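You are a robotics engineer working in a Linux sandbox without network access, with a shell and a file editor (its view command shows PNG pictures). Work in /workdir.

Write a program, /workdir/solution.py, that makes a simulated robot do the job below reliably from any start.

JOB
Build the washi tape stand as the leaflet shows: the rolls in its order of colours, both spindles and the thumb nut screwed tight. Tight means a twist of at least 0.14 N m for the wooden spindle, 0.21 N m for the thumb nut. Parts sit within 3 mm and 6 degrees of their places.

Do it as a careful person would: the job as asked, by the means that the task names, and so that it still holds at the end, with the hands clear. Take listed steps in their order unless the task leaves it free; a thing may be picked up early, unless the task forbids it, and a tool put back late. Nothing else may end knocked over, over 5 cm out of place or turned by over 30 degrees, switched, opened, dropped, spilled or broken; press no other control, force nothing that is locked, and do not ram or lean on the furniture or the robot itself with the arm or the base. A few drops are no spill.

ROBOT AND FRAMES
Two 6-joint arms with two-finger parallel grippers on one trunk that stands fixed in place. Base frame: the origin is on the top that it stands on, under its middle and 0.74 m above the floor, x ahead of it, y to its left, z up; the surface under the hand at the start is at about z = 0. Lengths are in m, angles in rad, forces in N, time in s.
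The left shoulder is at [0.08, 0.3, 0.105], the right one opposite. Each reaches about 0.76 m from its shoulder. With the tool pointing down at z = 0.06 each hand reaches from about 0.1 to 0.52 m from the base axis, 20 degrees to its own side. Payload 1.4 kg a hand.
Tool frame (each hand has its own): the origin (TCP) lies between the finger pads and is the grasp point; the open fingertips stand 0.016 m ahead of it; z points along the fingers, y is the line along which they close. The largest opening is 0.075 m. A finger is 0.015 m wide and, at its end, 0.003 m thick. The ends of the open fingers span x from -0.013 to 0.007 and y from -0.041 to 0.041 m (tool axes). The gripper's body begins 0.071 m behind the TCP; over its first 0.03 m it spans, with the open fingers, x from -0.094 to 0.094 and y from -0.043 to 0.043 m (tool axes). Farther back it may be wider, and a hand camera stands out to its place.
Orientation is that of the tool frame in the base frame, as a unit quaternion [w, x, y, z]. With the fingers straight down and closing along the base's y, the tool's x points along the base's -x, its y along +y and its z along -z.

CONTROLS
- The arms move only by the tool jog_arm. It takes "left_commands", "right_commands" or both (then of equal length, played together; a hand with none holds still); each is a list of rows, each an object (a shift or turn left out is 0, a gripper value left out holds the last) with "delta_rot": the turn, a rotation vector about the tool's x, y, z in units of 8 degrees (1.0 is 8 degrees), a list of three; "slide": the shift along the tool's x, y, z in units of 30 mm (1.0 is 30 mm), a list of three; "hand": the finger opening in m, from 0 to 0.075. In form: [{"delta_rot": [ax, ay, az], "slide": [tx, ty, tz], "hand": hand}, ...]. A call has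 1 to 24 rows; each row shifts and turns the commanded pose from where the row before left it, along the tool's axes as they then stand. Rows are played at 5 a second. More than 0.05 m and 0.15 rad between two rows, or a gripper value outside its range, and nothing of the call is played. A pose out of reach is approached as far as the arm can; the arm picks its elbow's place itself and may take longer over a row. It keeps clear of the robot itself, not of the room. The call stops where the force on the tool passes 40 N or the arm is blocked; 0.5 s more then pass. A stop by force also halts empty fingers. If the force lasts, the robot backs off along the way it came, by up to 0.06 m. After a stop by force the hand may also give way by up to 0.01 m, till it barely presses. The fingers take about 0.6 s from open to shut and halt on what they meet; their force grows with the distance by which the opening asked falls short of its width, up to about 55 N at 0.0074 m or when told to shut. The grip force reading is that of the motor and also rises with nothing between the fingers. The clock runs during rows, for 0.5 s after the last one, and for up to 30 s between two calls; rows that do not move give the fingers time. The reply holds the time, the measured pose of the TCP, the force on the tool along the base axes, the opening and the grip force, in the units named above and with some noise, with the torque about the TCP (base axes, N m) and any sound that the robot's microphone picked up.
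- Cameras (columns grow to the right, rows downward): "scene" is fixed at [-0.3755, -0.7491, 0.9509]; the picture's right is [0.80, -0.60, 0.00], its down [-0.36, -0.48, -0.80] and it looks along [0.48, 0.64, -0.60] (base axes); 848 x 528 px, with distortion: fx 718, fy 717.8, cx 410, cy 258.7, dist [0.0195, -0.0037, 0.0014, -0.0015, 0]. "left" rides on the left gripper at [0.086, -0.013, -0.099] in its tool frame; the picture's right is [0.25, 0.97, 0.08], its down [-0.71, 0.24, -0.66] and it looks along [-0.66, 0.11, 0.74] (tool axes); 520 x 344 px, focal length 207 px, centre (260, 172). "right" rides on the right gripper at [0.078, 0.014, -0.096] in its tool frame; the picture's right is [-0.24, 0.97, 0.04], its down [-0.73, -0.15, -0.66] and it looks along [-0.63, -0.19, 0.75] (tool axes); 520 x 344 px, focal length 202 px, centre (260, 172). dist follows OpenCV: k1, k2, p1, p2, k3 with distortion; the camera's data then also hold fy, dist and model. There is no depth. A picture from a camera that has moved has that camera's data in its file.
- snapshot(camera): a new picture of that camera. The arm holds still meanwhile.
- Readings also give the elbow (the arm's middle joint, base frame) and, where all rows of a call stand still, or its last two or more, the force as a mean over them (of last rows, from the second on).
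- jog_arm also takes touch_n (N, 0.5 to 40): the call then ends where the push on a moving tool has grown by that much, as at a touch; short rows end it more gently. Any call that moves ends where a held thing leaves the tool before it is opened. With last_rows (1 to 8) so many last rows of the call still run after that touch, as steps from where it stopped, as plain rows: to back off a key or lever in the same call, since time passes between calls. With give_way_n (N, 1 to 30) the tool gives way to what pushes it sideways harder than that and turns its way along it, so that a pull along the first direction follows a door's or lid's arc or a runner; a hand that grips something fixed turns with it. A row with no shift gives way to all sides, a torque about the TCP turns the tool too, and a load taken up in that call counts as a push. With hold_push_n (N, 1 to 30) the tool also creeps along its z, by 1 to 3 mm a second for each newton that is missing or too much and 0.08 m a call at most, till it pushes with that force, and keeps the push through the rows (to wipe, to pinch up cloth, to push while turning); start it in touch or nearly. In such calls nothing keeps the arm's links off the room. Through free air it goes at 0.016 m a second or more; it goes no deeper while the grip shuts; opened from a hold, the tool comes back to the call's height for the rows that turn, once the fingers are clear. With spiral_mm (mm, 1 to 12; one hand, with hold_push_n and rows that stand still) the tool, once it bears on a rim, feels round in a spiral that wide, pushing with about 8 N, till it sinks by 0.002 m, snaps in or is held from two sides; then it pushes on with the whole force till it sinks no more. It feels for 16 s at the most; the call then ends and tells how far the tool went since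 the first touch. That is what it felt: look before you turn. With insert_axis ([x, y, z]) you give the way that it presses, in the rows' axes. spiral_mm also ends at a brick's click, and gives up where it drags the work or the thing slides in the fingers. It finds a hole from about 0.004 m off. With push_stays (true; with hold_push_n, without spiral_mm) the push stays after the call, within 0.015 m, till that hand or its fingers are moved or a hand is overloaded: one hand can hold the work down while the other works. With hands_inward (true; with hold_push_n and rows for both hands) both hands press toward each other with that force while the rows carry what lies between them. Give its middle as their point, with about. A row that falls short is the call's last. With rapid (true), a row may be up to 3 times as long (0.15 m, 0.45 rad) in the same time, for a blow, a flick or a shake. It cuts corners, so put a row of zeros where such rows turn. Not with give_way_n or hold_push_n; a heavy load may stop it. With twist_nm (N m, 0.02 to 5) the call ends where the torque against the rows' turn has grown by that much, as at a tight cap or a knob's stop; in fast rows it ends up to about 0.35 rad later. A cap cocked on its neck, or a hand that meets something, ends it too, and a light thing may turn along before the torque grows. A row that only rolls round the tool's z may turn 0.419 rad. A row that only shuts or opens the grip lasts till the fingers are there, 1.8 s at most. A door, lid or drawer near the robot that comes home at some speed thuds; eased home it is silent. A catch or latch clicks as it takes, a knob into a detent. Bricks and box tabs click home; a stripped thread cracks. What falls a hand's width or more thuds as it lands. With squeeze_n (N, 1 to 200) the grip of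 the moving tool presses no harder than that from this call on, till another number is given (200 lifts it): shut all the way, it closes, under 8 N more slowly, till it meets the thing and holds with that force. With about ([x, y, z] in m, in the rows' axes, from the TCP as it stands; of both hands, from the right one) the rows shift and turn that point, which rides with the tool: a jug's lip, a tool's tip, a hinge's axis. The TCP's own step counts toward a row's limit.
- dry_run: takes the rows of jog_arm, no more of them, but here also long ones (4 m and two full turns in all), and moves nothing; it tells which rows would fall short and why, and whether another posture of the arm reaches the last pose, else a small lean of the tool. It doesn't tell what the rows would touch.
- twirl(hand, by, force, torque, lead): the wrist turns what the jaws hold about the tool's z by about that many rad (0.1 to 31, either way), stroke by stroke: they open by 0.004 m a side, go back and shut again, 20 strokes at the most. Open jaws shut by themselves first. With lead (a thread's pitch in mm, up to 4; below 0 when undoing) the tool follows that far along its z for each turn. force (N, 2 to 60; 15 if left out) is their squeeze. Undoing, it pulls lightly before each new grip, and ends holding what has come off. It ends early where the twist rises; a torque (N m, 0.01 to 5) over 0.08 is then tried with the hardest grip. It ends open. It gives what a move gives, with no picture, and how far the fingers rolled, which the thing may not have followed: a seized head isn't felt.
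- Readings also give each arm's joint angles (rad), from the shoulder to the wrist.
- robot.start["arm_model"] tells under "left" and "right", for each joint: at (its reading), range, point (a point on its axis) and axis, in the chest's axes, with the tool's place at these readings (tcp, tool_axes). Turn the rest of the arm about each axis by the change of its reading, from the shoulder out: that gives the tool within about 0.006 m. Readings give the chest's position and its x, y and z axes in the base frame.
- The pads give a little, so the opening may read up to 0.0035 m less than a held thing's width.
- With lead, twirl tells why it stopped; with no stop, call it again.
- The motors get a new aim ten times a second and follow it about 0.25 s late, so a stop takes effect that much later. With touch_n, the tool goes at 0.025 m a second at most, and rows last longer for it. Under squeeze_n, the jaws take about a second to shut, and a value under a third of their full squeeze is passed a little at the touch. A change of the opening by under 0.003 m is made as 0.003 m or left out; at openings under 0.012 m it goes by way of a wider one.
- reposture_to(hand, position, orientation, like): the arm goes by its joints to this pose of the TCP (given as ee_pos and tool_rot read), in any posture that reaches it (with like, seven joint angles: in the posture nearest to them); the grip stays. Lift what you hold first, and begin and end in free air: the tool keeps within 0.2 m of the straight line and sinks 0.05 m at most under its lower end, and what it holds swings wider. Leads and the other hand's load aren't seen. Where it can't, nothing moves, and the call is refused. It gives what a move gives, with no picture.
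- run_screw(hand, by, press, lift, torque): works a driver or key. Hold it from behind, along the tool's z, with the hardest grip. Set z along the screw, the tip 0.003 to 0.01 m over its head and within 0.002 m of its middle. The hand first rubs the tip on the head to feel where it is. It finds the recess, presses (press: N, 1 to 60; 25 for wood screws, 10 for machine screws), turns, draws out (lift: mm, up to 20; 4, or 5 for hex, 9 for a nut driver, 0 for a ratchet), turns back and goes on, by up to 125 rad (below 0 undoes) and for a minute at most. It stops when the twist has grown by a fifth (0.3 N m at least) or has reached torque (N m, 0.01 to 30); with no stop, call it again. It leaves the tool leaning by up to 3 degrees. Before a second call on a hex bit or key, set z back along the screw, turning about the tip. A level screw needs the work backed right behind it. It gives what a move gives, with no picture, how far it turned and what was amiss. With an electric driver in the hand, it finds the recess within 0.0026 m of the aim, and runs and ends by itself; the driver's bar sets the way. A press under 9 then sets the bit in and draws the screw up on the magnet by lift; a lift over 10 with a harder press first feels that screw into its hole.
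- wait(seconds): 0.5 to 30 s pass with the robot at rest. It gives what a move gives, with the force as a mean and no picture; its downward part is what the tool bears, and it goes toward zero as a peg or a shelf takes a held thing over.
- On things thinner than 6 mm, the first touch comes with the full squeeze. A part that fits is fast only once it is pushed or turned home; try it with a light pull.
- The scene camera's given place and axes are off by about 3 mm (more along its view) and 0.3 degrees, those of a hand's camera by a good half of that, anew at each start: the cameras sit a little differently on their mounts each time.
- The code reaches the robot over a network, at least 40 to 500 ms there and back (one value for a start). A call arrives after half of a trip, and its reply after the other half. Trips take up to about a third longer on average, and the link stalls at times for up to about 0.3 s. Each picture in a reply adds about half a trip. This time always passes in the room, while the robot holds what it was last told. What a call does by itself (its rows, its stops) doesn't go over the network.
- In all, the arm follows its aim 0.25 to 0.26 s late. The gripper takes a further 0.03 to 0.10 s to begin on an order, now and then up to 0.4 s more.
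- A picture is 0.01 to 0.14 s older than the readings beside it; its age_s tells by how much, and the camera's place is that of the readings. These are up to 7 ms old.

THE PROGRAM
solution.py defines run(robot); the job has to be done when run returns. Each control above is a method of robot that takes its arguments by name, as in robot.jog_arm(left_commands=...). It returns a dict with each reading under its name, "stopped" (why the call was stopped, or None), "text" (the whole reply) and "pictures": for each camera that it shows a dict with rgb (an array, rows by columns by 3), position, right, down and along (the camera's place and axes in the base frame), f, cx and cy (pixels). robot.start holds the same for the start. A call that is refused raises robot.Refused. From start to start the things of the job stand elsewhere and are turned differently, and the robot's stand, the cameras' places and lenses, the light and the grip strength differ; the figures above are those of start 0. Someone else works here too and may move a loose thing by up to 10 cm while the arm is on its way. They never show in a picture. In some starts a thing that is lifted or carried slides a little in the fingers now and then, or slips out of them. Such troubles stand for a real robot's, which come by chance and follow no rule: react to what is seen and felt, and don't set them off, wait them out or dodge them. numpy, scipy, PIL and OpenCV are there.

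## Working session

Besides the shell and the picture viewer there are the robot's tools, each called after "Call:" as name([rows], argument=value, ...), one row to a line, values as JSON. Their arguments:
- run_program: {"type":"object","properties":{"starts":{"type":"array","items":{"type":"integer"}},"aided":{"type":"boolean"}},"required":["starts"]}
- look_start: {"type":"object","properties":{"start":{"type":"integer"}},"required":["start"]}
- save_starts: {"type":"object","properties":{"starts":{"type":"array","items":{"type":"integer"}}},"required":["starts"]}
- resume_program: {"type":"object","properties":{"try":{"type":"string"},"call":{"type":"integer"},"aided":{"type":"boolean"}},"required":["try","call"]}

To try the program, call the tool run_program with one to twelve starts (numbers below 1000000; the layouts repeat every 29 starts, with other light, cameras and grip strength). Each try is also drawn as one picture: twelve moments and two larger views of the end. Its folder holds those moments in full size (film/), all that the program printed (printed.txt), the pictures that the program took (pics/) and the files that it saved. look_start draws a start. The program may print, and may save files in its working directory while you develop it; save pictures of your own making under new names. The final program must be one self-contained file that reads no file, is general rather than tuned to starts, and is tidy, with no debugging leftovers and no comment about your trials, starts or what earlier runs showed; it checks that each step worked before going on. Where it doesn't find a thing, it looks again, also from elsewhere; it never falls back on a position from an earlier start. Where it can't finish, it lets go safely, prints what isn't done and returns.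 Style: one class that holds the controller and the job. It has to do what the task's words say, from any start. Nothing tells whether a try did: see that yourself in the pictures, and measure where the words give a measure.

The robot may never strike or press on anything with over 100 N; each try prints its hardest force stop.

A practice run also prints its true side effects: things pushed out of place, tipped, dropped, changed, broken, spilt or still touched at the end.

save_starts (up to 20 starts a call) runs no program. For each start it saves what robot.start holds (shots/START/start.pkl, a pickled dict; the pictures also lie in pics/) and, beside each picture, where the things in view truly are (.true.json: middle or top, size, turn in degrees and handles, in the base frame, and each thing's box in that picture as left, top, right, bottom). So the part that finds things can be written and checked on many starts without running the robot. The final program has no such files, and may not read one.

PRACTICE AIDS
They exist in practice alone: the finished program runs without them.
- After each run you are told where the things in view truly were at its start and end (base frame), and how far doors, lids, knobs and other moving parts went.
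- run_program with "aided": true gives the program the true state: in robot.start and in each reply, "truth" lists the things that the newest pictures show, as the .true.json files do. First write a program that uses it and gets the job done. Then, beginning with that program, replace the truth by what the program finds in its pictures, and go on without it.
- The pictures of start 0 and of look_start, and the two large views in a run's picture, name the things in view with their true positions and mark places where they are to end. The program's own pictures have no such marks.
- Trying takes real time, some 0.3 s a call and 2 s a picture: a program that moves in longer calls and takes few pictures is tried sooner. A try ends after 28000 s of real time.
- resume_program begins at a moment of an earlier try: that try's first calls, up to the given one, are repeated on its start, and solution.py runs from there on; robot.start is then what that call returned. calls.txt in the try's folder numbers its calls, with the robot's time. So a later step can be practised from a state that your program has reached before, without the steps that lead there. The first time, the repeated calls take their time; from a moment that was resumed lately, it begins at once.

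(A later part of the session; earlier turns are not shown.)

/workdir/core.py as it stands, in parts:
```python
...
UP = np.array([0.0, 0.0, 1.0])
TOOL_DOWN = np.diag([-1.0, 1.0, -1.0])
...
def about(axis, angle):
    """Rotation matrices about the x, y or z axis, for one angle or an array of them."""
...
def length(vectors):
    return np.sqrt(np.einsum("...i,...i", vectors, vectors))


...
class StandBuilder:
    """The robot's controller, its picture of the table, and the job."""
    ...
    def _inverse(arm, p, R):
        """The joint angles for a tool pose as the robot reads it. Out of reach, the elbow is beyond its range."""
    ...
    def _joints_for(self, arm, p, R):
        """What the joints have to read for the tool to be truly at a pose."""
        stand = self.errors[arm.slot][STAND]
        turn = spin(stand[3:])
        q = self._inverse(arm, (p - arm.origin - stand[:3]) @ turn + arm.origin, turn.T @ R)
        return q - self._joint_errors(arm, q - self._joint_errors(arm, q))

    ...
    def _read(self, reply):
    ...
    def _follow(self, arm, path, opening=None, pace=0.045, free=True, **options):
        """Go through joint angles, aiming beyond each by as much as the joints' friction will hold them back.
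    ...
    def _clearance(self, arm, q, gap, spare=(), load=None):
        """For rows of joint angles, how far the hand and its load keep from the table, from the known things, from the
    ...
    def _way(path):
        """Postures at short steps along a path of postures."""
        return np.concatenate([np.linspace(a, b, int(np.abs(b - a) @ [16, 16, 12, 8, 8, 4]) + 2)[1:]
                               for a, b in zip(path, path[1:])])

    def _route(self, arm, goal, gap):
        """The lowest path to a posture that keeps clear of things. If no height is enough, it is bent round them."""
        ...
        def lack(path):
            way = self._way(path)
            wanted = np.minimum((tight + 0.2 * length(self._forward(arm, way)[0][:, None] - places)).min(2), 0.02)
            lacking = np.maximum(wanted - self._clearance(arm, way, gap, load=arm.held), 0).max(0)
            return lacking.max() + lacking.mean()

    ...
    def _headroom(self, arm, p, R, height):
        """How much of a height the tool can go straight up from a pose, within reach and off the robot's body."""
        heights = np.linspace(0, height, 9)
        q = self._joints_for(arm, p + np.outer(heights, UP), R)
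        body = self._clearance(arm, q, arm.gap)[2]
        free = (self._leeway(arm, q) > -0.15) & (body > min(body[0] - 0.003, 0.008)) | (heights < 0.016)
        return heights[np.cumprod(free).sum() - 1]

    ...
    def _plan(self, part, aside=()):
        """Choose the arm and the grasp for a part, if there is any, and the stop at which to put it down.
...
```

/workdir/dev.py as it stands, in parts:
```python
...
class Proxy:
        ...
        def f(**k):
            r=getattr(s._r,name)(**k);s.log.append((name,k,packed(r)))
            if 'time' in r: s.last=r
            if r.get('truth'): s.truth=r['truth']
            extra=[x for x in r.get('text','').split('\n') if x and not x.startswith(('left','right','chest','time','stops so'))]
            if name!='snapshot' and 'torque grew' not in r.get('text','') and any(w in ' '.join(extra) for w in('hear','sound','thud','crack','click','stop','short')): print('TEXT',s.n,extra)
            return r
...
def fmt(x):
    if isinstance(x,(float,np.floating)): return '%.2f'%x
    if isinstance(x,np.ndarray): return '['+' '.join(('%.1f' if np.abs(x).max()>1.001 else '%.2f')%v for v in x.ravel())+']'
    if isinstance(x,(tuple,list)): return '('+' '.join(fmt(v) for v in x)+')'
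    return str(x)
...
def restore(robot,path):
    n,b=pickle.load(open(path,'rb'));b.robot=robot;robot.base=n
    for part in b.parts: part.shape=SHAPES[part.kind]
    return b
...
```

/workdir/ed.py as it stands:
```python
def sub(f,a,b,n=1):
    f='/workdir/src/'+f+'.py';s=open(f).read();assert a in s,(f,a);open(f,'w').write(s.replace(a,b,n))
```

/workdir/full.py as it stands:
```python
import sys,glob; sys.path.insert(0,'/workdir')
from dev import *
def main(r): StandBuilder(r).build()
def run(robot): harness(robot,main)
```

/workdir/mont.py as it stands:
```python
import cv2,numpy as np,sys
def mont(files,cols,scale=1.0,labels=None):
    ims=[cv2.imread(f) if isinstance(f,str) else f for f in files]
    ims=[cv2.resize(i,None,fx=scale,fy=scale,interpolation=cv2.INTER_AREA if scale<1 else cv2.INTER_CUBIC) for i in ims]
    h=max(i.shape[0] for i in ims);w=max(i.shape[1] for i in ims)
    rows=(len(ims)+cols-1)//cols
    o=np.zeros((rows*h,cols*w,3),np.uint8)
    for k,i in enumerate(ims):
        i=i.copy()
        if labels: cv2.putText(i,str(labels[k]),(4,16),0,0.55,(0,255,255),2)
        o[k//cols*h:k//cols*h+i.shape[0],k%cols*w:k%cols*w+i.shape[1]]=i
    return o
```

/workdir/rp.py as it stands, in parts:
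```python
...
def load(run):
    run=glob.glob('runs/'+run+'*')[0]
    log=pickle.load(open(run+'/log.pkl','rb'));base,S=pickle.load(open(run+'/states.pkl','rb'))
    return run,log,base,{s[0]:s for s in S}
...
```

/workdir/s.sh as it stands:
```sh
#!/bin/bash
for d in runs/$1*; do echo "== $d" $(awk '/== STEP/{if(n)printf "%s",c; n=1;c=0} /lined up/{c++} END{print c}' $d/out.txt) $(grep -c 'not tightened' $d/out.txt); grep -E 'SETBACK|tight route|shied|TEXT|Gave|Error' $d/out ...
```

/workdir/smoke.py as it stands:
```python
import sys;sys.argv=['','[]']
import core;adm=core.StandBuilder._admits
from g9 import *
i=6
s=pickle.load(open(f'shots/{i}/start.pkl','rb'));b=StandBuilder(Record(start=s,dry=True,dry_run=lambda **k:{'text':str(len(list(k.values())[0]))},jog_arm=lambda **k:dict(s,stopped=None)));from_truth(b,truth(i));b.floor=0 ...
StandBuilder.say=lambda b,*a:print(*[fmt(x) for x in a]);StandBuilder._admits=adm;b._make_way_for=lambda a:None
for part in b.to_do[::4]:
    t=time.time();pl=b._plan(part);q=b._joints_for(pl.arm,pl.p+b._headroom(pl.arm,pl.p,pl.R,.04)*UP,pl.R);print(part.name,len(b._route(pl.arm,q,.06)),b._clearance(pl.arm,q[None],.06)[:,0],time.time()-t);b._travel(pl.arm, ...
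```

View /workdir/tmp/m1.jpg

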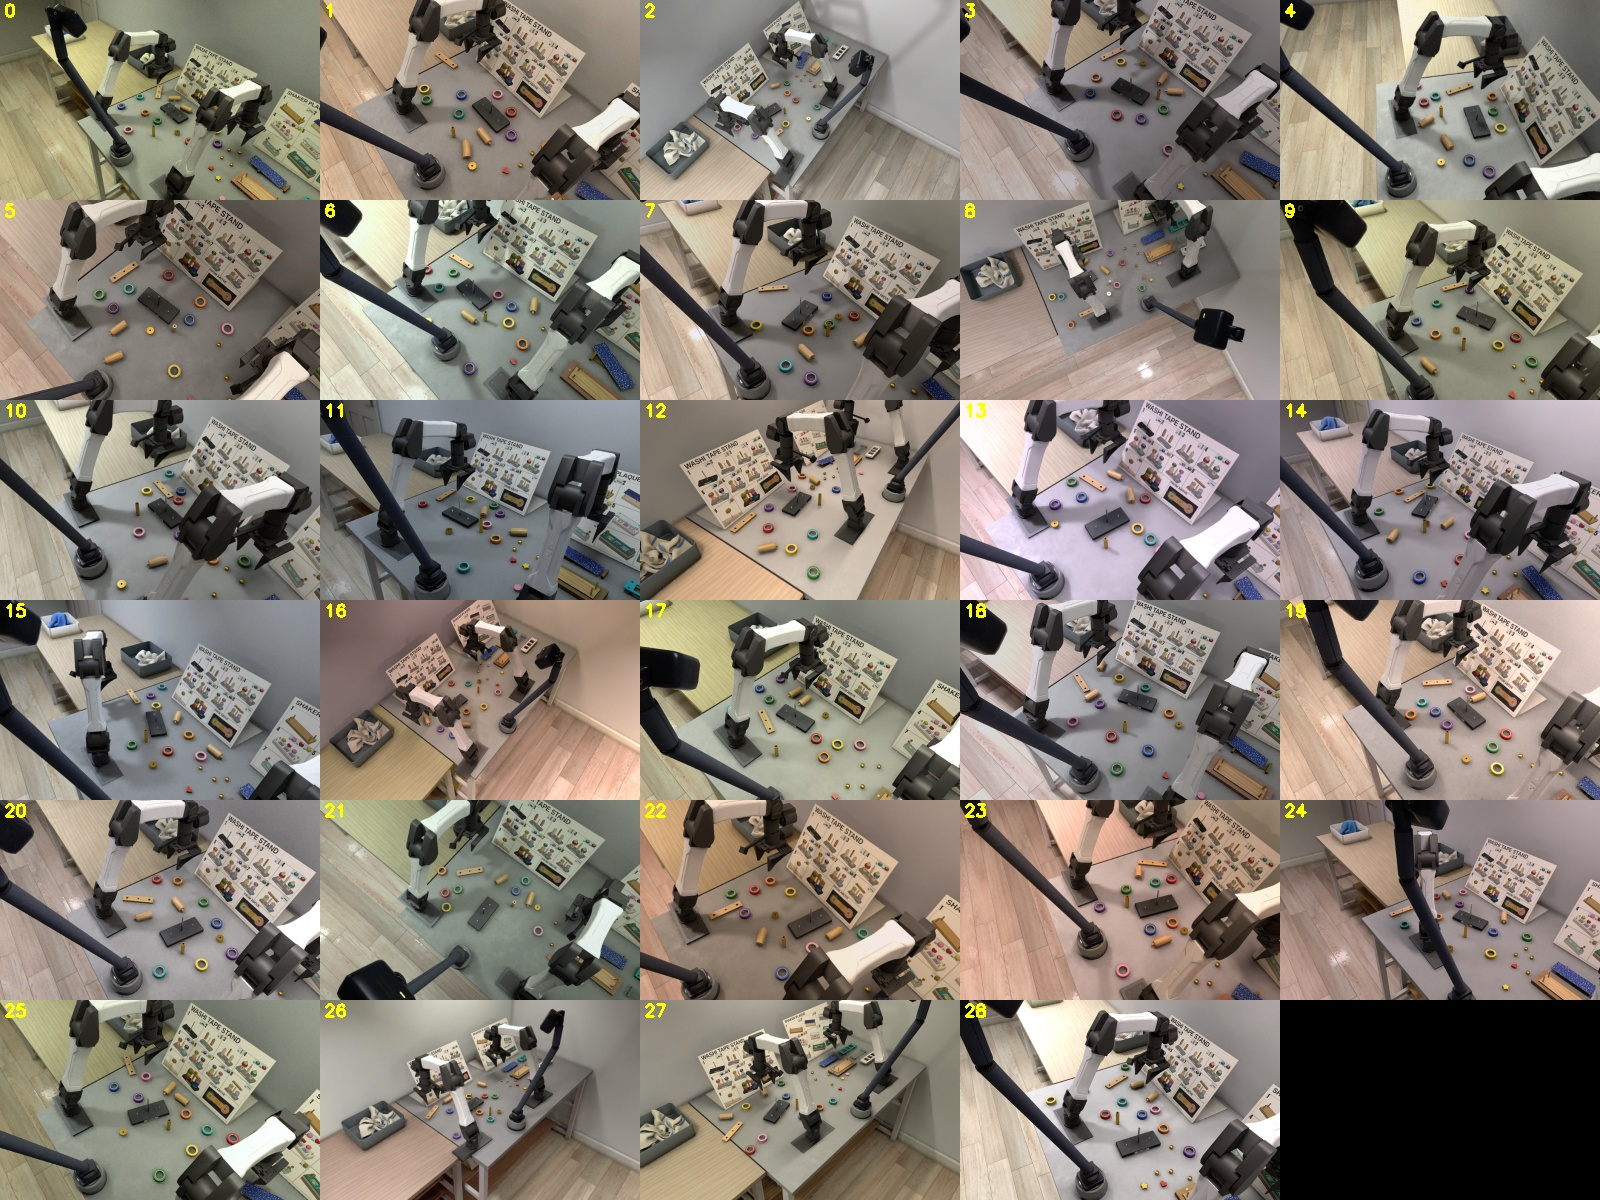

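```bash
cd /workdir && export OMP_NUM_THREADS=1 OPENBLAS_NUM_THREADS=1; python3 - <<'E'
from ed import sub
sub('a_head','''CLUTTER_HEIGHT = 0.04
''','''CLUTTER_HEIGHT = 0.04
# The table ends at a wall on the right. How far that way an arm may go, and where each arm points when it is parked.
RIGHT_LIMIT = -0.55
PARKING = {"left": 1.1, "right": -0.8}
''')
sub('b_ctrl','''aside = about("z", side * 1.1)''','''aside = about("z", PARKING[name])''')
sub('e_move','''        nearest = (wall - points[..., 0]) * np.cos(0.47) + points[..., 2] * np.sin(0.47)
''','''        nearest = np.minimum((wall - points[..., 0]) * np.cos(0.47) + points[..., 2] * np.sin(0.47),
                             points[..., 1] - RIGHT_LIMIT)
''')
sub('e_move','''            bend = self.random.normal(size=(len(best), 6)) * self.random.choice([0, 0.05, 0.3], (len(best), 1))
            path = np.r_[[arm.q], np.clip(best + bend, *(arm.limits + [0.03, -0.03]).T)[1:-1], [goal]]
''','''            path, k = best.copy(), self.random.integers(1, len(best) - 1)
            bend = self.random.normal(size=6) * self.random.choice([0, 0.05, 0.3], 6)
            path[k] = np.clip(path[k] + bend, *(arm.limits + [0.03, -0.03]).T)
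''')
sub('e_move','''        self._follow(arm, self._route(arm, goal, gap), opening)
''','''        route = self._route(arm, goal, gap)
        way = np.r_[[arm.q], self._way([arm.q, *route])]
        try:
            self._follow(arm, route, opening)
        except RuntimeError:
            # Back off from whatever the arm may have met.
            reached = np.abs(way - arm.q).sum(1).argmin()
            self._follow(arm, way[reached::-1][:4])
            raise
''')
E
python3 build.py; python3 smoke.py; cat > rt.py <<'E'
"""offline: routes between the parked posture and each part's grasp, old and new way of bending"""
from dev import *
import glob
class R0: n=0;last={'time':0}
StandBuilder._admits=lambda *a:True
msgs=[]
StandBuilder.say=lambda b,*a: msgs.append(a) if 'route' in a[0] else None
for d in sys.argv[1:]:
    ck=sorted(glob.glob(f'runs/{d}/ck_*.pkl'),key=lambda f:int(f.split('_')[-1][:-4]))[0]
    b=restore(R0(),ck)
    for arm in b.arms.values():
        aside=about('z',PARKING[arm.name]);arm.parked=b._inverse(arm,arm.origin+aside@[.2,0,.13],aside@about('y',-.4)@TOOL_DOWN);arm.q=arm.parked
    out=[]
    for part in b.to_do:
        pl=b._plan(part)
        if not pl: out.append('none');continue
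        arm=pl.arm;q=b._joints_for(arm,pl.p+b._headroom(arm,pl.p,pl.R,.048)*UP,pl.R);msgs.clear();t=time.time()
        r=b._route(arm,q,.075)
        if msgs: out.append(fmt([part.name[:6],arm.name[0],[m[1] for m in msgs],np.abs(np.diff([arm.q,*r],axis=0)).sum()-np.abs(q-arm.q).sum(),time.time()-t]))
    print(d,out,b._clearance(b.right,b.right.parked[None],.075)[:,0],flush=True)
E
python3 rt.py 041_start450 041_start451 041_start452 041_start453 & python3 rt.py 041_start454 041_start455 041_start456 041_start457; wait; grep -h "route" runs/03[6-9]*/out.txt runs/04*/out.txt | awk '{print $3,$5}' | tr '\n' ';'
```

```text
unused own in _relative_motion
plan left spindle right cost 9.63 0.24 3.55 tilt 90.00 0 via ([0.32 -0.18 0.01] 0.00)
left spindle 2 [0.05 0.02 0.05  inf] 6.712132930755615
plan teal roll left cost 1.68 0.83 0.35 tilt 14.00 0 via None
teal roll 1 [0.04 0.03 0.02  inf] 0.38985562324523926
plan purple roll right cost 1.25 0.71 0.26 tilt 14.00 0 via None
bending route 79.09
purple roll 4 [0.04 0.03 0.03  inf] 2.084275007247925
bending route 79.06
plan thumb nut left cost 2.20 0.45 1.68 tilt 7.00 0 via None
thumb nut 3 [0.04 0.03 0.03  inf] 0.6241111755371094
041_start450 ['(left s r (16.77) 0.80 0.58)'] [0.22 0.01 0.13 0.18]
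041_start454 [] [0.23 0.01 0.13 0.19]
041_start455 [] [0.22 0.03 0.13 0.19]
041_start451 [] [0.22 0.02 0.13 0.18]
041_start456 [] [0.23 0.02 0.13 0.2 ]
041_start452 [] [0.21 0.02 0.13 0.21]
041_start453 [] [0.22 0.02 0.13 0.18]
041_start457 [] [0.23 0.01 0.13 0.19]
bending 8.86;bending 14.37;bending 73.96;bending 18.31;bending 17.42;bending 45.62;bending 15.30;bending 63.44;bending 84.46;bending 60.36;bending 16.74;
```

```bash
cd /workdir && export OMP_NUM_THREADS=1 OPENBLAS_NUM_THREADS=1; cat > rt2.py <<'E'
from rp import *
import re
msgs=[]
StandBuilder.say=lambda b,*a: msgs.append(a) if 'route' in a[0] else None
for f in sorted(glob.glob('runs/03[5-9]*/out.txt')+glob.glob('runs/04*/out.txt')):
    for m in re.finditer(r'#(\d+) \d+s bending route (\S+)',open(f).read()):
        n=int(m.group(1));run=f.split('/')[1];_,log,base,S=load(run)
        cks=[c for c in sorted(glob.glob(f'runs/{run}/ck_*.pkl'),key=lambda f:int(f.split('_')[-1][:-4])) if int(c.split('_')[-1][:-4])<=n]
        if not cks: continue
        b=restore(Record(),cks[-1]);k=n+1
        if not hasattr(b.left,'parked'): continue
        while log[k][0]!='jog_arm': k+=1
        arm=b.left if 'left_commands' in log[k][1] else b.right
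        while len(log[k][1].get(arm.name+'_commands',[]))==24 and not log[k][2]['stopped']: k+=1
        b._read(log[k][2]);goal=arm.q;j=n
        while 'left_ee_pos' not in log[j][2]: j-=1
        b._read(log[j][2]);arm.held=None;out=[]
        for s in range(5):
            msgs.clear();r=b._route(arm,goal,.075);out.append(fmt([[x[1] for x in msgs],np.abs(np.diff([arm.q,*r],axis=0)).sum()-np.abs(goal-arm.q).sum()]))
        print(run,n,m.group(2),arm.name,*out)
E
python3 rt2.py
```

```text
037_start247 61 8.86 right ((8.43) 1.27) ((8.43) 3.23) ((8.43) 0.79) ((8.43) 0.83) ((8.43) 0.62)Traceback (most recent call last):
  File "/workdir/rt2.py", line 15, in <module>
    b._read(log[k][2]);goal=arm.q;j=n
    ~~~~~~~^^^^^^^^^^^
  File "/workdir/core.py", line 611, in _read
    w, x, y, z = reply[f"{name}_tool_rot"]
                 ~~~~~^^^^^^^^^^^^^^^^^^^^
KeyError: 'left_tool_rot'
```

```bash
cd /workdir && export OMP_NUM_THREADS=1 OPENBLAS_NUM_THREADS=1; sed -i "s/and not log\[k\]\[2\]\['stopped'\]: k+=1/and not log[k][2]['stopped'] and log[k+1][0]=='jog_arm': k+=1/" rt2.py; python3 rt2.py
```

```text
037_start247 61 8.86 right ((8.43) 1.27) ((8.43) 3.23) ((8.43) 0.79) ((8.43) 0.83) ((8.43) 0.62)
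038_start412 456 14.37 right ((15.21) 0.19) ((15.21) 1.29) ((15.21) 0.36) ((15.21) 0.96) ((15.21) 1.57)
038_start412 467 73.96 right ((72.86) 3.83) ((72.86) 5.07) ((72.86) 5.71) ((72.86) 1.93) ((72.86) 3.30)
038_start412 566 18.31 left ((17.42) 4.19) ((17.42) 3.04) ((17.42) 0.72) ((17.42) 1.92) ((17.42) 1.91)
038_start421 58 17.42 right ((14.25) 1.24) ((14.25) 1.04) ((14.25) 0.04) ((14.25) 2.45) ((14.25) 0.35)
039_start429 534 45.62 right ((13.57) 0.00) ((13.57) 0.81) ((13.57) 0.76) ((13.57) 2.34) ((13.57) 3.46)
039_start429 535 15.30 right ((13.57) 0.00) ((13.57) 0.81) ((13.57) 0.76) ((13.57) 2.34) ((13.57) 3.46)
039_start429 547 63.44 right ((62.68) 5.68) ((62.68) 2.63) ((62.68) 1.78) ((62.68) 3.29) ((62.68) 1.95)
040_start443 277 84.46 left ((82.73) 5.88) ((82.73 4.12) 6.61) ((82.73 5.47) 12.06) ((82.73 4.77) 10.09) ((82.73 5.56) 8.59)
040_start443 283 60.36 left ((60.94) 4.11) ((60.94) 2.16) ((60.94) 6.15) ((60.94) 4.94) ((60.94) 5.54)
041_start450 61 16.74 right (() 0.00) (() 0.00) (() 0.00) (() 0.00) (() 0.00)
```

```bash
cd /workdir && export OMP_NUM_THREADS=1 OPENBLAS_NUM_THREADS=1; python3 - <<'E'
from ed import sub
sub('e_move','''        nearest = np.minimum((wall - points[..., 0]) * np.cos(0.47) + points[..., 2] * np.sin(0.47),
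                             points[..., 1] - RIGHT_LIMIT)
''','''        nearest = (wall - points[..., 0]) * np.cos(0.47) + np.minimum(points[..., 2], 0.25) * np.sin(0.47)
        nearest = np.minimum(nearest, points[..., 1] - RIGHT_LIMIT)
''')
sub('e_move','''        for _ in range(150):
''','''        for _ in range(400):
''')
sub('e_move','''            if least > 0.004 and (lacking := lack(path)) < least - 0.0003:
''','''            detour = length(np.diff(path, axis=0)).sum() - length(np.diff(best, axis=0)).sum()
            if least > 0.004 and (lacking := lack(path)) < least - 0.003 * detour:
''')
E
python3 build.py; time python3 rt2.py
```

```text
unused own in _relative_motion
037_start247 61 8.86 right ((8.43) 1.27) ((8.43) 0.96) ((8.43) 0.88) ((8.43) 0.88) ((8.43) 1.18)
038_start412 456 14.37 right ((15.21) 0.19) ((15.21) 0.95) ((15.21) 1.31) ((15.21) 0.87) ((15.21) 1.34)
038_start412 467 73.96 right ((72.86) 3.79) ((72.86) 1.85) ((72.86) 3.87) ((72.86) 1.80) ((72.86) 3.86)
038_start412 566 18.31 left ((17.42) 1.30) ((17.42) -0.00) ((17.42) 3.08) ((17.42) 1.08) ((17.42) 2.82)
038_start421 58 17.42 right ((14.25) 1.16) ((14.25) 0.84) ((14.25) 0.44) ((14.25) 1.09) ((14.25) 0.49)
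039_start429 534 45.62 right ((13.57) 0.00) ((13.57) 0.79) ((13.57) 1.53) ((13.57) 1.50) ((13.57) 0.64)
039_start429 535 15.30 right ((13.57) 0.00) ((13.57) 0.79) ((13.57) 1.53) ((13.57) 1.50) ((13.57) 0.64)
039_start429 547 63.44 right ((62.68) 3.30) ((62.68) 0.76) ((62.68) 2.13) ((62.68) 2.27) ((62.68) 1.65)
040_start443 277 84.46 left ((82.73) 4.51) ((82.73 4.01) 4.62) ((82.73) 4.99) ((82.73) 3.05) ((82.73 4.43) 3.31)
040_start443 283 60.36 left ((60.94) 2.12) ((60.94) 2.95) ((60.94) 1.23) ((60.94) 2.98) ((60.94) 2.62)
041_start450 61 16.74 right (() 0.00) (() 0.00) (() 0.00) (() 0.00) (() 0.00)
real	1m52.092s
user	1m51.332s
sys	0m0.586s
```

```bash
cd /workdir && export OMP_NUM_THREADS=1 OPENBLAS_NUM_THREADS=1; python3 smoke.py | tail -2; awk 'length>120' final.py; cp full.py solution.py; df -h . | tail -1
```

```text
plan thumb nut left cost 2.20 0.45 1.68 tilt 7.00 0 via None
thumb nut 3 [0.04 0.03 0.03  inf] 0.597811222076416
/dev/vda        252G   58G   24G  71% /
```

Call:
run_program(starts=[450,479,458,459,460,461,462,463], aided=true)

```text
start 450: the program ran to its end; ended at 962 s after 613 calls; force stops 0; side effects: none; picture: runs/042_start450/film.png
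truly, at the start (base frame, m): iron stand base middle [0.352, 0.358, 0.05], turned -112.0 degrees; brass tube middle [0.26, 0.29, 0.031], turned -90.0 degrees; red dotty washi roll middle [0.301, 0.19, 0.006], turned 158.0 degrees; orange dotty washi roll middle [0.428, 0.215, 0.006], turned -7.0 degrees; yellow dotty washi roll middle [0.422, 0.463, 0.006], turned -164.0 degrees; green dotty washi roll middle [0.197, 0.299, 0.006], turned 68.0 degrees; teal dotty washi roll middle [0.54, 0.586, 0.006], turned -78.0 degrees; purple dotty washi roll middle [0.446, 0.551, 0.006], turned 155.0 degrees; pink dotty washi roll middle [0.393, 0.095, 0.006], turned 164.0 degrees; keeper bar middle [0.37, 0.598, 0.004], turned -97.0 degrees; wooden spindle middle [0.454, 0.078, 0.013], turned -86.0 degrees; wooden spindle middle [0.451, 0.329, 0.013], turned -141.0 degrees; thumb nut middle [0.215, 0.163, 0.006], turned 41.0 degrees; teal front frame middle [0.425, -0.406, 0.015], turned -91.0 degrees; plaque back middle [0.318, -0.2, 0.027], turned -91.0 degrees; starry backing board middle [0.418, -0.173, 0.012], turned -93.0 degrees
truly, at the end (base frame, m): iron stand base middle [0.349, 0.358, 0.05], turned -115.0 degrees; brass tube middle [0.35, 0.359, 0.049], turned -39.0 degrees; red dotty washi roll middle [0.37, 0.402, 0.024], turned -114.0 degrees; orange dotty washi roll middle [0.369, 0.402, 0.039], turned 37.0 degrees; yellow dotty washi roll middle [0.37, 0.402, 0.054], turned 146.0 degrees; green dotty washi roll middle [0.369, 0.402, 0.069], turned 45.0 degrees; teal dotty washi roll middle [0.329, 0.316, 0.024], turned -79.0 degrees; blue dotty washi roll middle [0.329, 0.315, 0.039], turned 152.0 degrees; purple dotty washi roll middle [0.329, 0.315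, 0.054], turned 158.0 degrees; pink dotty washi roll middle [0.329, 0.314, 0.069], turned 160.0 degrees; keeper bar middle [0.349, 0.359, 0.086], turned -115.0 degrees; wooden spindle middle [0.369, 0.402, 0.054], turned 170.0 degrees; wooden spindle middle [0.329, 0.315, 0.054], turned -167.0 degrees; thumb nut middle [0.349, 0.358, 0.098], turned 179.0 degrees; thick spacer frame middle [0.245, -0.403, 0.018], turned -91.0 degrees; clear pane middle [0.335, -0.405, 0.014], turned -91.0 degrees

start 479: the program ran to its end; ended at 1082 s after 686 calls; force stops 0; side effects: none; picture: runs/042_start479/film.png
truly, at the start (base frame, m): iron stand base middle [0.352, 0.358, 0.05], turned -112.0 degrees; brass tube middle [0.26, 0.29, 0.031], turned -90.0 degrees; red dotty washi roll middle [0.301, 0.19, 0.006], turned 158.0 degrees; orange dotty washi roll middle [0.428, 0.215, 0.006], turned -7.0 degrees; yellow dotty washi roll middle [0.422, 0.463, 0.006], turned -164.0 degrees; green dotty washi roll middle [0.197, 0.299, 0.006], turned 68.0 degrees; teal dotty washi roll middle [0.54, 0.586, 0.006], turned -78.0 degrees; purple dotty washi roll middle [0.446, 0.551, 0.006], turned 155.0 degrees; pink dotty washi roll middle [0.393, 0.095, 0.006], turned 164.0 degrees; keeper bar middle [0.37, 0.598, 0.004], turned -97.0 degrees; wooden spindle middle [0.454, 0.078, 0.013], turned -86.0 degrees; wooden spindle middle [0.451, 0.329, 0.013], turned -141.0 degrees; thumb nut middle [0.215, 0.163, 0.006], turned 41.0 degrees; teal front frame middle [0.425, -0.406, 0.015], turned -91.0 degrees; plaque back middle [0.318, -0.2, 0.027], turned -91.0 degrees; starry backing board middle [0.418, -0.173, 0.012], turned -93.0 degrees
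truly, at the end (base frame, m): iron stand base middle [0.352, 0.358, 0.05], turned -113.0 degrees; brass tube middle [0.352, 0.358, 0.049], turned -46.0 degrees; red dotty washi roll middle [0.371, 0.402, 0.024], turned 161.0 degrees; orange dotty washi roll middle [0.371, 0.403, 0.039], turned 119.0 degrees; yellow dotty washi roll middle [0.37, 0.401, 0.054], turned -164.0 degrees; green dotty washi roll middle [0.37, 0.401, 0.069], turned 155.0 degrees; teal dotty washi roll middle [0.333, 0.314, 0.024], turned -61.0 degrees; blue dotty washi roll middle [0.332, 0.314, 0.039], turned -175.0 degrees; purple dotty washi roll middle [0.332, 0.313, 0.054], turned 169.0 degrees; pink dotty washi roll middle [0.332, 0.314, 0.069], turned 164.0 degrees; keeper bar middle [0.351, 0.358, 0.086], turned -114.0 degrees; wooden spindle middle [0.333, 0.314, 0.054], turned 37.0 degrees; wooden spindle middle [0.37, 0.402, 0.054], turned -128.0 degrees; thumb nut middle [0.352, 0.358, 0.098], turned 145.0 degrees; thick spacer frame middle [0.245, -0.403, 0.018], turned -91.0 degrees; clear pane middle [0.335, -0.405, 0.014], turned -91.0 degrees

start 458: the program ran to its end; ended at 900 s after 606 calls; force stops 0; side effects: none; picture: runs/042_start458/film.png
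truly, at the start (base frame, m): iron stand base middle [0.294, 0.046, 0.043], turned 171.0 degrees; brass tube middle [0.191, 0.1, 0.024], turned -113.0 degrees; red dotty washi roll middle [0.429, 0.145, -0.001], turned -14.0 degrees; orange dotty washi roll middle [0.306, -0.051, -0.001], turned -116.0 degrees; yellow dotty washi roll middle [0.418, -0.163, -0.001], turned 139.0 degrees; green dotty washi roll middle [0.227, 0.181, -0.001], turned 8.0 degrees; teal dotty washi roll middle [0.356, 0.159, -0.001], turned -35.0 degrees; blue dotty washi roll middle [0.217, -0.038, -0.001], turned 70.0 degrees; purple dotty washi roll middle [0.091, 0.144, -0.001], turned 172.0 degrees; pink dotty washi roll middle [0.053, -0.139, -0.001], turned -101.0 degrees; keeper bar middle [0.41, 0.27, -0.003], turned -35.0 degrees; wooden spindle middle [0.324, 0.246, 0.006], turned 58.0 degrees; wooden spindle middle [0.224, -0.101, 0.006], turned 177.0 degrees; thumb nut middle [0.325, -0.101, -0.001], turned 103.0 degrees; brass press cap middle [0.348, -0.262, -0.002], turned 90.0 degrees; brass press cap middle [0.283, -0.302, -0.002], turned 65.0 degrees
truly, at the end (base frame, m): iron stand base middle [0.294, 0.046, 0.043], turned 171.0 degrees; brass tube middle [0.294, 0.046, 0.042], turned -83.0 degrees; red dotty washi roll middle [0.341, 0.039, 0.017], turned -37.0 degrees; orange dotty washi roll middle [0.342, 0.039, 0.032], turned -112.0 degrees; yellow dotty washi roll middle [0.342, 0.039, 0.047], turned 143.0 degrees; green dotty washi roll middle [0.342, 0.039, 0.062], turned -19.0 degrees; teal dotty washi roll middle [0.247, 0.054, 0.017], turned -151.0 degrees; blue dotty washi roll middle [0.248, 0.054, 0.032], turned 106.0 degrees; purple dotty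 washi roll middle [0.247, 0.053, 0.047], turned -175.0 degrees; pink dotty washi roll middle [0.246, 0.053, 0.062], turned -38.0 degrees; keeper bar middle [0.293, 0.047, 0.079], turned -9.0 degrees; wooden spindle middle [0.247, 0.054, 0.047], turned -174.0 degrees; wooden spindle middle [0.342, 0.039, 0.047], turned 109.0 degrees; thumb nut middle [0.294, 0.046, 0.091], turned -134.0 degrees; plaque back middle [0.265, -0.45, 0.02], turned -92.0 degrees; pink disc charm middle [0.178, -0.401, -0.004], turned -43.0 degrees

start 459: the program ran to its end; ended at 1149 s after 656 calls; force stops 0; side effects: none; picture: runs/042_start459/film.png
truly, at the start (base frame, m): iron stand base middle [0.314, 0.346, 0.046], turned -68.0 degrees; brass tube middle [0.229, 0.274, 0.027], turned -112.0 degrees; red dotty washi roll middle [0.283, 0.605, 0.003], turned 143.0 degrees; orange dotty washi roll middle [0.196, 0.449, 0.003], turned 178.0 degrees; yellow dotty washi roll middle [0.248, 0.128, 0.003], turned 169.0 degrees; green dotty washi roll middle [0.452, 0.119, 0.003], turned -118.0 degrees; teal dotty washi roll middle [0.034, 0.485, 0.003], turned 8.0 degrees; blue dotty washi roll middle [0.349, 0.223, 0.003], turned -65.0 degrees; purple dotty washi roll middle [0.349, 0.478, 0.003], turned 170.0 degrees; pink dotty washi roll middle [0.431, 0.557, 0.003], turned -69.0 degrees; keeper bar middle [0.076, 0.592, 0.0], turned -179.0 degrees; wooden spindle middle [0.337, 0.586, 0.009], turned 81.0 degrees; wooden spindle middle [0.456, 0.267, 0.009], turned -135.0 degrees; thumb nut middle [0.126, 0.245, 0.002], turned -80.0 degrees; clear pane middle [0.366, -0.351, 0.011], turned -85.0 degrees; teal front frame middle [0.456, -0.344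, 0.011], turned -85.0 degrees
truly, at the end (base frame, m): iron stand base middle [0.314, 0.346, 0.046], turned -68.0 degrees; brass tube middle [0.315, 0.346, 0.045], turned -116.0 degrees; red dotty washi roll middle [0.296, 0.39, 0.021], turned 146.0 degrees; orange dotty washi roll middle [0.295, 0.391, 0.036], turned 178.0 degrees; yellow dotty washi roll middle [0.296, 0.391, 0.051], turned -102.0 degrees; green dotty washi roll middle [0.296, 0.391, 0.066], turned -40.0 degrees; teal dotty washi roll middle [0.332, 0.303, 0.021], turned -88.0 degrees; blue dotty washi roll middle [0.332, 0.302, 0.036], turned -50.0 degrees; purple dotty washi roll middle [0.332, 0.302, 0.051], turned 142.0 degrees; pink dotty washi roll middle [0.332, 0.302, 0.066], turned -117.0 degrees; keeper bar middle [0.314, 0.346, 0.083], turned 112.0 degrees; wooden spindle middle [0.332, 0.302, 0.05], turned 57.0 degrees; wooden spindle middle [0.296, 0.391, 0.05], turned -98.0 degrees; thumb nut middle [0.314, 0.346, 0.095], turned 21.0 degrees; thick spacer frame middle [0.277, -0.359, 0.014], turned -85.0 degrees; clear pane middle [0.366, -0.351, 0.011], turned -85.0 degrees

start 460: the program ran to its end; ended at 954 s after 598 calls; force stops 0; side effects: none; picture: runs/042_start460/film.png
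truly, at the start (base frame, m): iron stand base middle [0.316, 0.116, 0.041], turned -14.0 degrees; brass tube middle [0.342, 0.011, 0.023], turned -97.0 degrees; red dotty washi roll middle [0.518, -0.165, -0.002], turned -46.0 degrees; orange dotty washi roll middle [0.439, 0.023, -0.002], turned 144.0 degrees; yellow dotty washi roll middle [0.357, -0.116, -0.002], turned -62.0 degrees; green dotty washi roll middle [0.205, -0.126, -0.002], turned -29.0 degrees; teal dotty washi roll middle [0.463, -0.082, -0.002], turned 30.0 degrees; blue dotty washi roll middle [0.263, 0.313, -0.002], turned 171.0 degrees; purple dotty washi roll middle [0.322, 0.203, -0.002], turned -149.0 degrees; pink dotty washi roll middle [0.413, 0.283, -0.002], turned -28.0 degrees; keeper bar middle [0.388, 0.391, -0.004], turned -105.0 degrees; wooden spindle middle [0.455, 0.163, 0.005], turned -163.0 degrees; wooden spindle middle [0.467, 0.093, 0.005], turned 102.0 degrees; thumb nut middle [0.184, 0.093, -0.002], turned 95.0 degrees; brass press cap middle [0.401, -0.27, -0.003], turned 112.0 degrees; brass press cap middle [0.442, -0.237, -0.003], turned 91.0 degrees
truly, at the end (base frame, m): iron stand base middle [0.316, 0.116, 0.041], turned -15.0 degrees; brass tube middle [0.316, 0.116, 0.041], turned -64.0 degrees; red dotty washi roll middle [0.27, 0.128, 0.016], turned 0.0 degrees; orange dotty washi roll middle [0.269, 0.129, 0.031], turned -124.0 degrees; yellow dotty washi roll middle [0.27, 0.129, 0.046], turned -31.0 degrees; green dotty washi roll middle [0.269, 0.129, 0.061], turned 12.0 degrees; teal dotty washi roll middle [0.362, 0.104, 0.016], turned 12.0 degrees; blue dotty washi roll middle [0.362, 0.104, 0.031], turned 119.0 degrees; purple dotty washi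 roll middle [0.362, 0.104, 0.046], turned 176.0 degrees; pink dotty washi roll middle [0.362, 0.104, 0.061], turned -47.0 degrees; keeper bar middle [0.315, 0.117, 0.078], turned 164.0 degrees; wooden spindle middle [0.362, 0.103, 0.045], turned -25.0 degrees; wooden spindle middle [0.269, 0.129, 0.045], turned -30.0 degrees; thumb nut middle [0.316, 0.116, 0.09], turned -143.0 degrees; plaque back middle [0.358, -0.438, 0.018], turned -86.0 degrees; brass press cap middle [0.302, -0.32, -0.003], turned 88.0 degrees

start 461: the program ran to its end; ended at 1015 s after 601 calls; force stops 0; side effects: none; picture: runs/042_start461/film.png
truly, at the start (base frame, m): iron stand base middle [0.307, 0.067, 0.043], turned -87.0 degrees; brass tube middle [0.164, 0.048, 0.024], turned -128.0 degrees; red dotty washi roll middle [0.316, -0.064, -0.001], turned 13.0 degrees; orange dotty washi roll middle [0.223, 0.081, -0.001], turned 128.0 degrees; yellow dotty washi roll middle [0.385, 0.016, -0.001], turned -57.0 degrees; green dotty washi roll middle [0.267, -0.107, -0.001], turned 4.0 degrees; teal dotty washi roll middle [0.132, 0.08, -0.001], turned -131.0 degrees; blue dotty washi roll middle [0.363, 0.201, -0.001], turned -168.0 degrees; purple dotty washi roll middle [0.172, 0.312, -0.001], turned -84.0 degrees; pink dotty washi roll middle [0.384, 0.111, -0.001], turned 155.0 degrees; keeper bar middle [0.432, 0.284, -0.003], turned -65.0 degrees; wooden spindle middle [0.453, 0.147, 0.006], turned 94.0 degrees; wooden spindle middle [0.417, -0.143, 0.006], turned -165.0 degrees; thumb nut middle [0.144, -0.012, -0.001], turned -176.0 degrees; brass press cap middle [0.363, -0.286, -0.002], turned 91.0 degrees; brass press cap middle [0.328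, -0.308, -0.002], turned 49.0 degrees
truly, at the end (base frame, m): iron stand base middle [0.307, 0.068, 0.043], turned -87.0 degrees; brass tube middle [0.306, 0.068, 0.042], turned -161.0 degrees; red dotty washi roll middle [0.305, 0.116, 0.017], turned -71.0 degrees; orange dotty washi roll middle [0.304, 0.115, 0.032], turned -69.0 degrees; yellow dotty washi roll middle [0.304, 0.116, 0.047], turned -142.0 degrees; green dotty washi roll middle [0.304, 0.116, 0.062], turned -23.0 degrees; teal dotty washi roll middle [0.309, 0.019, 0.017], turned -115.0 degrees; blue dotty washi roll middle [0.31, 0.02, 0.032], turned 134.0 degrees; purple dotty washi roll middle [0.308, 0.019, 0.047], turned 75.0 degrees; pink dotty washi roll middle [0.309, 0.02, 0.062], turned 136.0 degrees; keeper bar middle [0.306, 0.069, 0.079], turned -88.0 degrees; wooden spindle middle [0.309, 0.02, 0.047], turned -103.0 degrees; wooden spindle middle [0.305, 0.116, 0.047], turned 125.0 degrees; thumb nut middle [0.307, 0.068, 0.091], turned -46.0 degrees; plaque back middle [0.331, -0.476, 0.02], turned -87.0 degrees; brass press cap middle [0.295, -0.354, -0.002], turned 69.0 degrees

start 462: the program ran to its end; ended at 1219 s after 641 calls; force stops 0; side effects: none; picture: runs/042_start462/film.png
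truly, at the start (base frame, m): iron stand base middle [0.301, 0.318, 0.049], turned -70.0 degrees; brass tube middle [0.249, 0.223, 0.031], turned -101.0 degrees; red dotty washi roll middle [0.191, 0.567, 0.006], turned 140.0 degrees; orange dotty washi roll middle [0.166, 0.139, 0.006], turned 133.0 degrees; yellow dotty washi roll middle [0.441, 0.411, 0.006], turned 128.0 degrees; green dotty washi roll middle [0.467, 0.143, 0.006], turned 166.0 degrees; teal dotty washi roll middle [0.15, 0.048, 0.006], turned -1.0 degrees; blue dotty washi roll middle [0.358, 0.202, 0.006], turned -85.0 degrees; purple dotty washi roll middle [0.18, 0.249, 0.006], turned 48.0 degrees; pink dotty washi roll middle [0.208, 0.486, 0.006], turned -50.0 degrees; keeper bar middle [0.343, 0.558, 0.003], turned 111.0 degrees; wooden spindle middle [0.449, 0.531, 0.012], turned 53.0 degrees; wooden spindle middle [0.472, 0.269, 0.012], turned -22.0 degrees; thumb nut middle [0.373, 0.032, 0.005], turned -31.0 degrees; starry backing board middle [0.433, -0.243, 0.014], turned -88.0 degrees; plaque back middle [0.323, -0.247, 0.026], turned -88.0 degrees
truly, at the end (base frame, m): iron stand base middle [0.301, 0.318, 0.049], turned -70.0 degrees; brass tube middle [0.301, 0.318, 0.048], turned -47.0 degrees; red dotty washi roll middle [0.284, 0.363, 0.024], turned 127.0 degrees; orange dotty washi roll middle [0.285, 0.362, 0.039], turned -126.0 degrees; yellow dotty washi roll middle [0.285, 0.362, 0.054], turned 84.0 degrees; green dotty washi roll middle [0.284, 0.362, 0.069], turned -12.0 degrees; teal dotty washi roll middle [0.316, 0.272, 0.024], turned 45.0 degrees; blue dotty washi roll middle [0.317, 0.272, 0.039], turned -144.0 degrees; purple dotty washi roll middle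 [0.316, 0.272, 0.054], turned 124.0 degrees; pink dotty washi roll middle [0.317, 0.273, 0.069], turned -103.0 degrees; keeper bar middle [0.302, 0.317, 0.086], turned 109.0 degrees; wooden spindle middle [0.317, 0.272, 0.053], turned 39.0 degrees; wooden spindle middle [0.285, 0.363, 0.053], turned 134.0 degrees; thumb nut middle [0.301, 0.318, 0.098], turned 116.0 degrees; thick spacer frame middle [0.261, -0.455, 0.017], turned -88.0 degrees; clear pane middle [0.351, -0.451, 0.014], turned -88.0 degrees

start 463: the program ran to its end; ended at 1096 s after 626 calls; force stops 0; side effects: none; picture: runs/042_start463/film.png
truly, at the start (base frame, m): iron stand base middle [0.231, 0.062, 0.048], turned -10.0 degrees; brass tube middle [0.22, 0.198, 0.029], turned -103.0 degrees; red dotty washi roll middle [0.197, 0.264, 0.005], turned -158.0 degrees; orange dotty washi roll middle [0.362, 0.073, 0.005], turned -33.0 degrees; green dotty washi roll middle [0.45, 0.512, 0.005], turned -2.0 degrees; teal dotty washi roll middle [0.3, 0.293, 0.005], turned 65.0 degrees; blue dotty washi roll middle [0.332, 0.182, 0.005], turned -39.0 degrees; purple dotty washi roll middle [0.375, -0.067, 0.005], turned 178.0 degrees; pink dotty washi roll middle [0.398, 0.177, 0.005], turned 176.0 degrees; keeper bar middle [0.355, 0.436, 0.002], turned -167.0 degrees; wooden spindle middle [0.416, 0.358, 0.011], turned 173.0 degrees; wooden spindle middle [0.43, 0.249, 0.011], turned -165.0 degrees; thumb nut middle [0.194, 0.451, 0.004], turned -117.0 degrees; starry backing board middle [0.363, -0.236, 0.011], turned -90.0 degrees; shaker plaque leaflet middle [0.556, -0.328, 0.13], turned -94.0 degrees; plaque back middle [0.256, -0.268, 0.025], turned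 -94.0 degrees
truly, at the end (base frame, m): iron stand base middle [0.231, 0.063, 0.048], turned -9.0 degrees; brass tube middle [0.231, 0.063, 0.047], turned -110.0 degrees; red dotty washi roll middle [0.184, 0.071, 0.023], turned 17.0 degrees; orange dotty washi roll middle [0.184, 0.071, 0.038], turned -127.0 degrees; yellow dotty washi roll middle [0.183, 0.07, 0.053], turned 161.0 degrees; green dotty washi roll middle [0.184, 0.071, 0.068], turned -111.0 degrees; teal dotty washi roll middle [0.278, 0.056, 0.023], turned 78.0 degrees; blue dotty washi roll middle [0.278, 0.055, 0.038], turned -119.0 degrees; purple dotty washi roll middle [0.277, 0.056, 0.053], turned 164.0 degrees; pink dotty washi roll middle [0.278, 0.056, 0.068], turned -146.0 degrees; keeper bar middle [0.23, 0.063, 0.085], turned 171.0 degrees; wooden spindle middle [0.184, 0.07, 0.052], turned -38.0 degrees; thumb nut middle [0.231, 0.063, 0.097], turned -144.0 degrees; thick spacer frame middle [0.173, -0.468, 0.016], turned -94.0 degrees; clear pane middle [0.263, -0.474, 0.013], turned -94.0 degrees; teal front frame middle [0.352, -0.48, 0.013], turned -94.0 degrees
```

```bash
cd /workdir && ./s.sh 042 2>&1 | tail -60; ls; wc -l final.py
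```

```text
== runs/042_start450 1111111111111 0
#167 323s SETBACK ('the left arm  row 1 (left hand): the held thing left the tool
== runs/042_start458 1111111111111 0
== runs/042_start459 1111111111111 0
== runs/042_start460 1111111111111 0
== runs/042_start461 1111111111111 0
#43 99s SETBACK ('the right arm  row 4 (right hand): the held thing left the tool
== runs/042_start462 1111111111111 0
#504 956s SETBACK ('the pink roll is not where it was')
== runs/042_start463 1111111111111 0
#404 736s SETBACK ('the yellow roll is not where it was')
== runs/042_start479 1112111111111 0
__pycache__
bf.py
build.py
c1.py
c2.py
c3.py
c4.py
c5.py
core.py
d1.py
d2.py
d3.py
d4.py
de.py
de2.py
de3.py
dev.py
drop1.py
drop2.py
e1.py
e2.py
e3.py
e4.py
ed.py
f1.py
f2.py
final.py
flip1.py
full.py
g1.py
g10.py
g11.py
g12.py
g13.py
g14.py
g15.py
g2.py
g3.py
g4.py
g5.py
g6.py
g7.py
g8.py
g9.py
gd.py
gd2.py
gd3.py
gd4.py
gd5.py
jl.py
k1.py
k2.py
k3.py
k4.py
k5.py
k6.py
k7.py
k8.py
lib0.py
lim.py
ln.py
lu.py
mktruth.py
mont.py
mv.py
nv.py
o.sh
ov.py
par.sh
pics
plot.py
rp.py
rs.py
rt.py
rt2.py
runs
s.sh
sh.py
shots
sl.py
sl2.py
sl3.py
slide1.py
smoke.py
solution.py
src
st.py
start0
sw.py
t1.py
t2.py
t247.py
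t3.py
t306.py
t408.py
tmp
tr.py
tx.py
ud.py
ud2.py
ud3.py
ud4.py
ud5.py
ud6.py
ud7.py
v1.py
v2.py
v3.py
v4.py
v5.py
v6.py
vis0.py
w1.py
w2.py
walls.py
walls2.py
x1.py
x2.py
x3.py
x4.py
xs.py
1951 final.py
```

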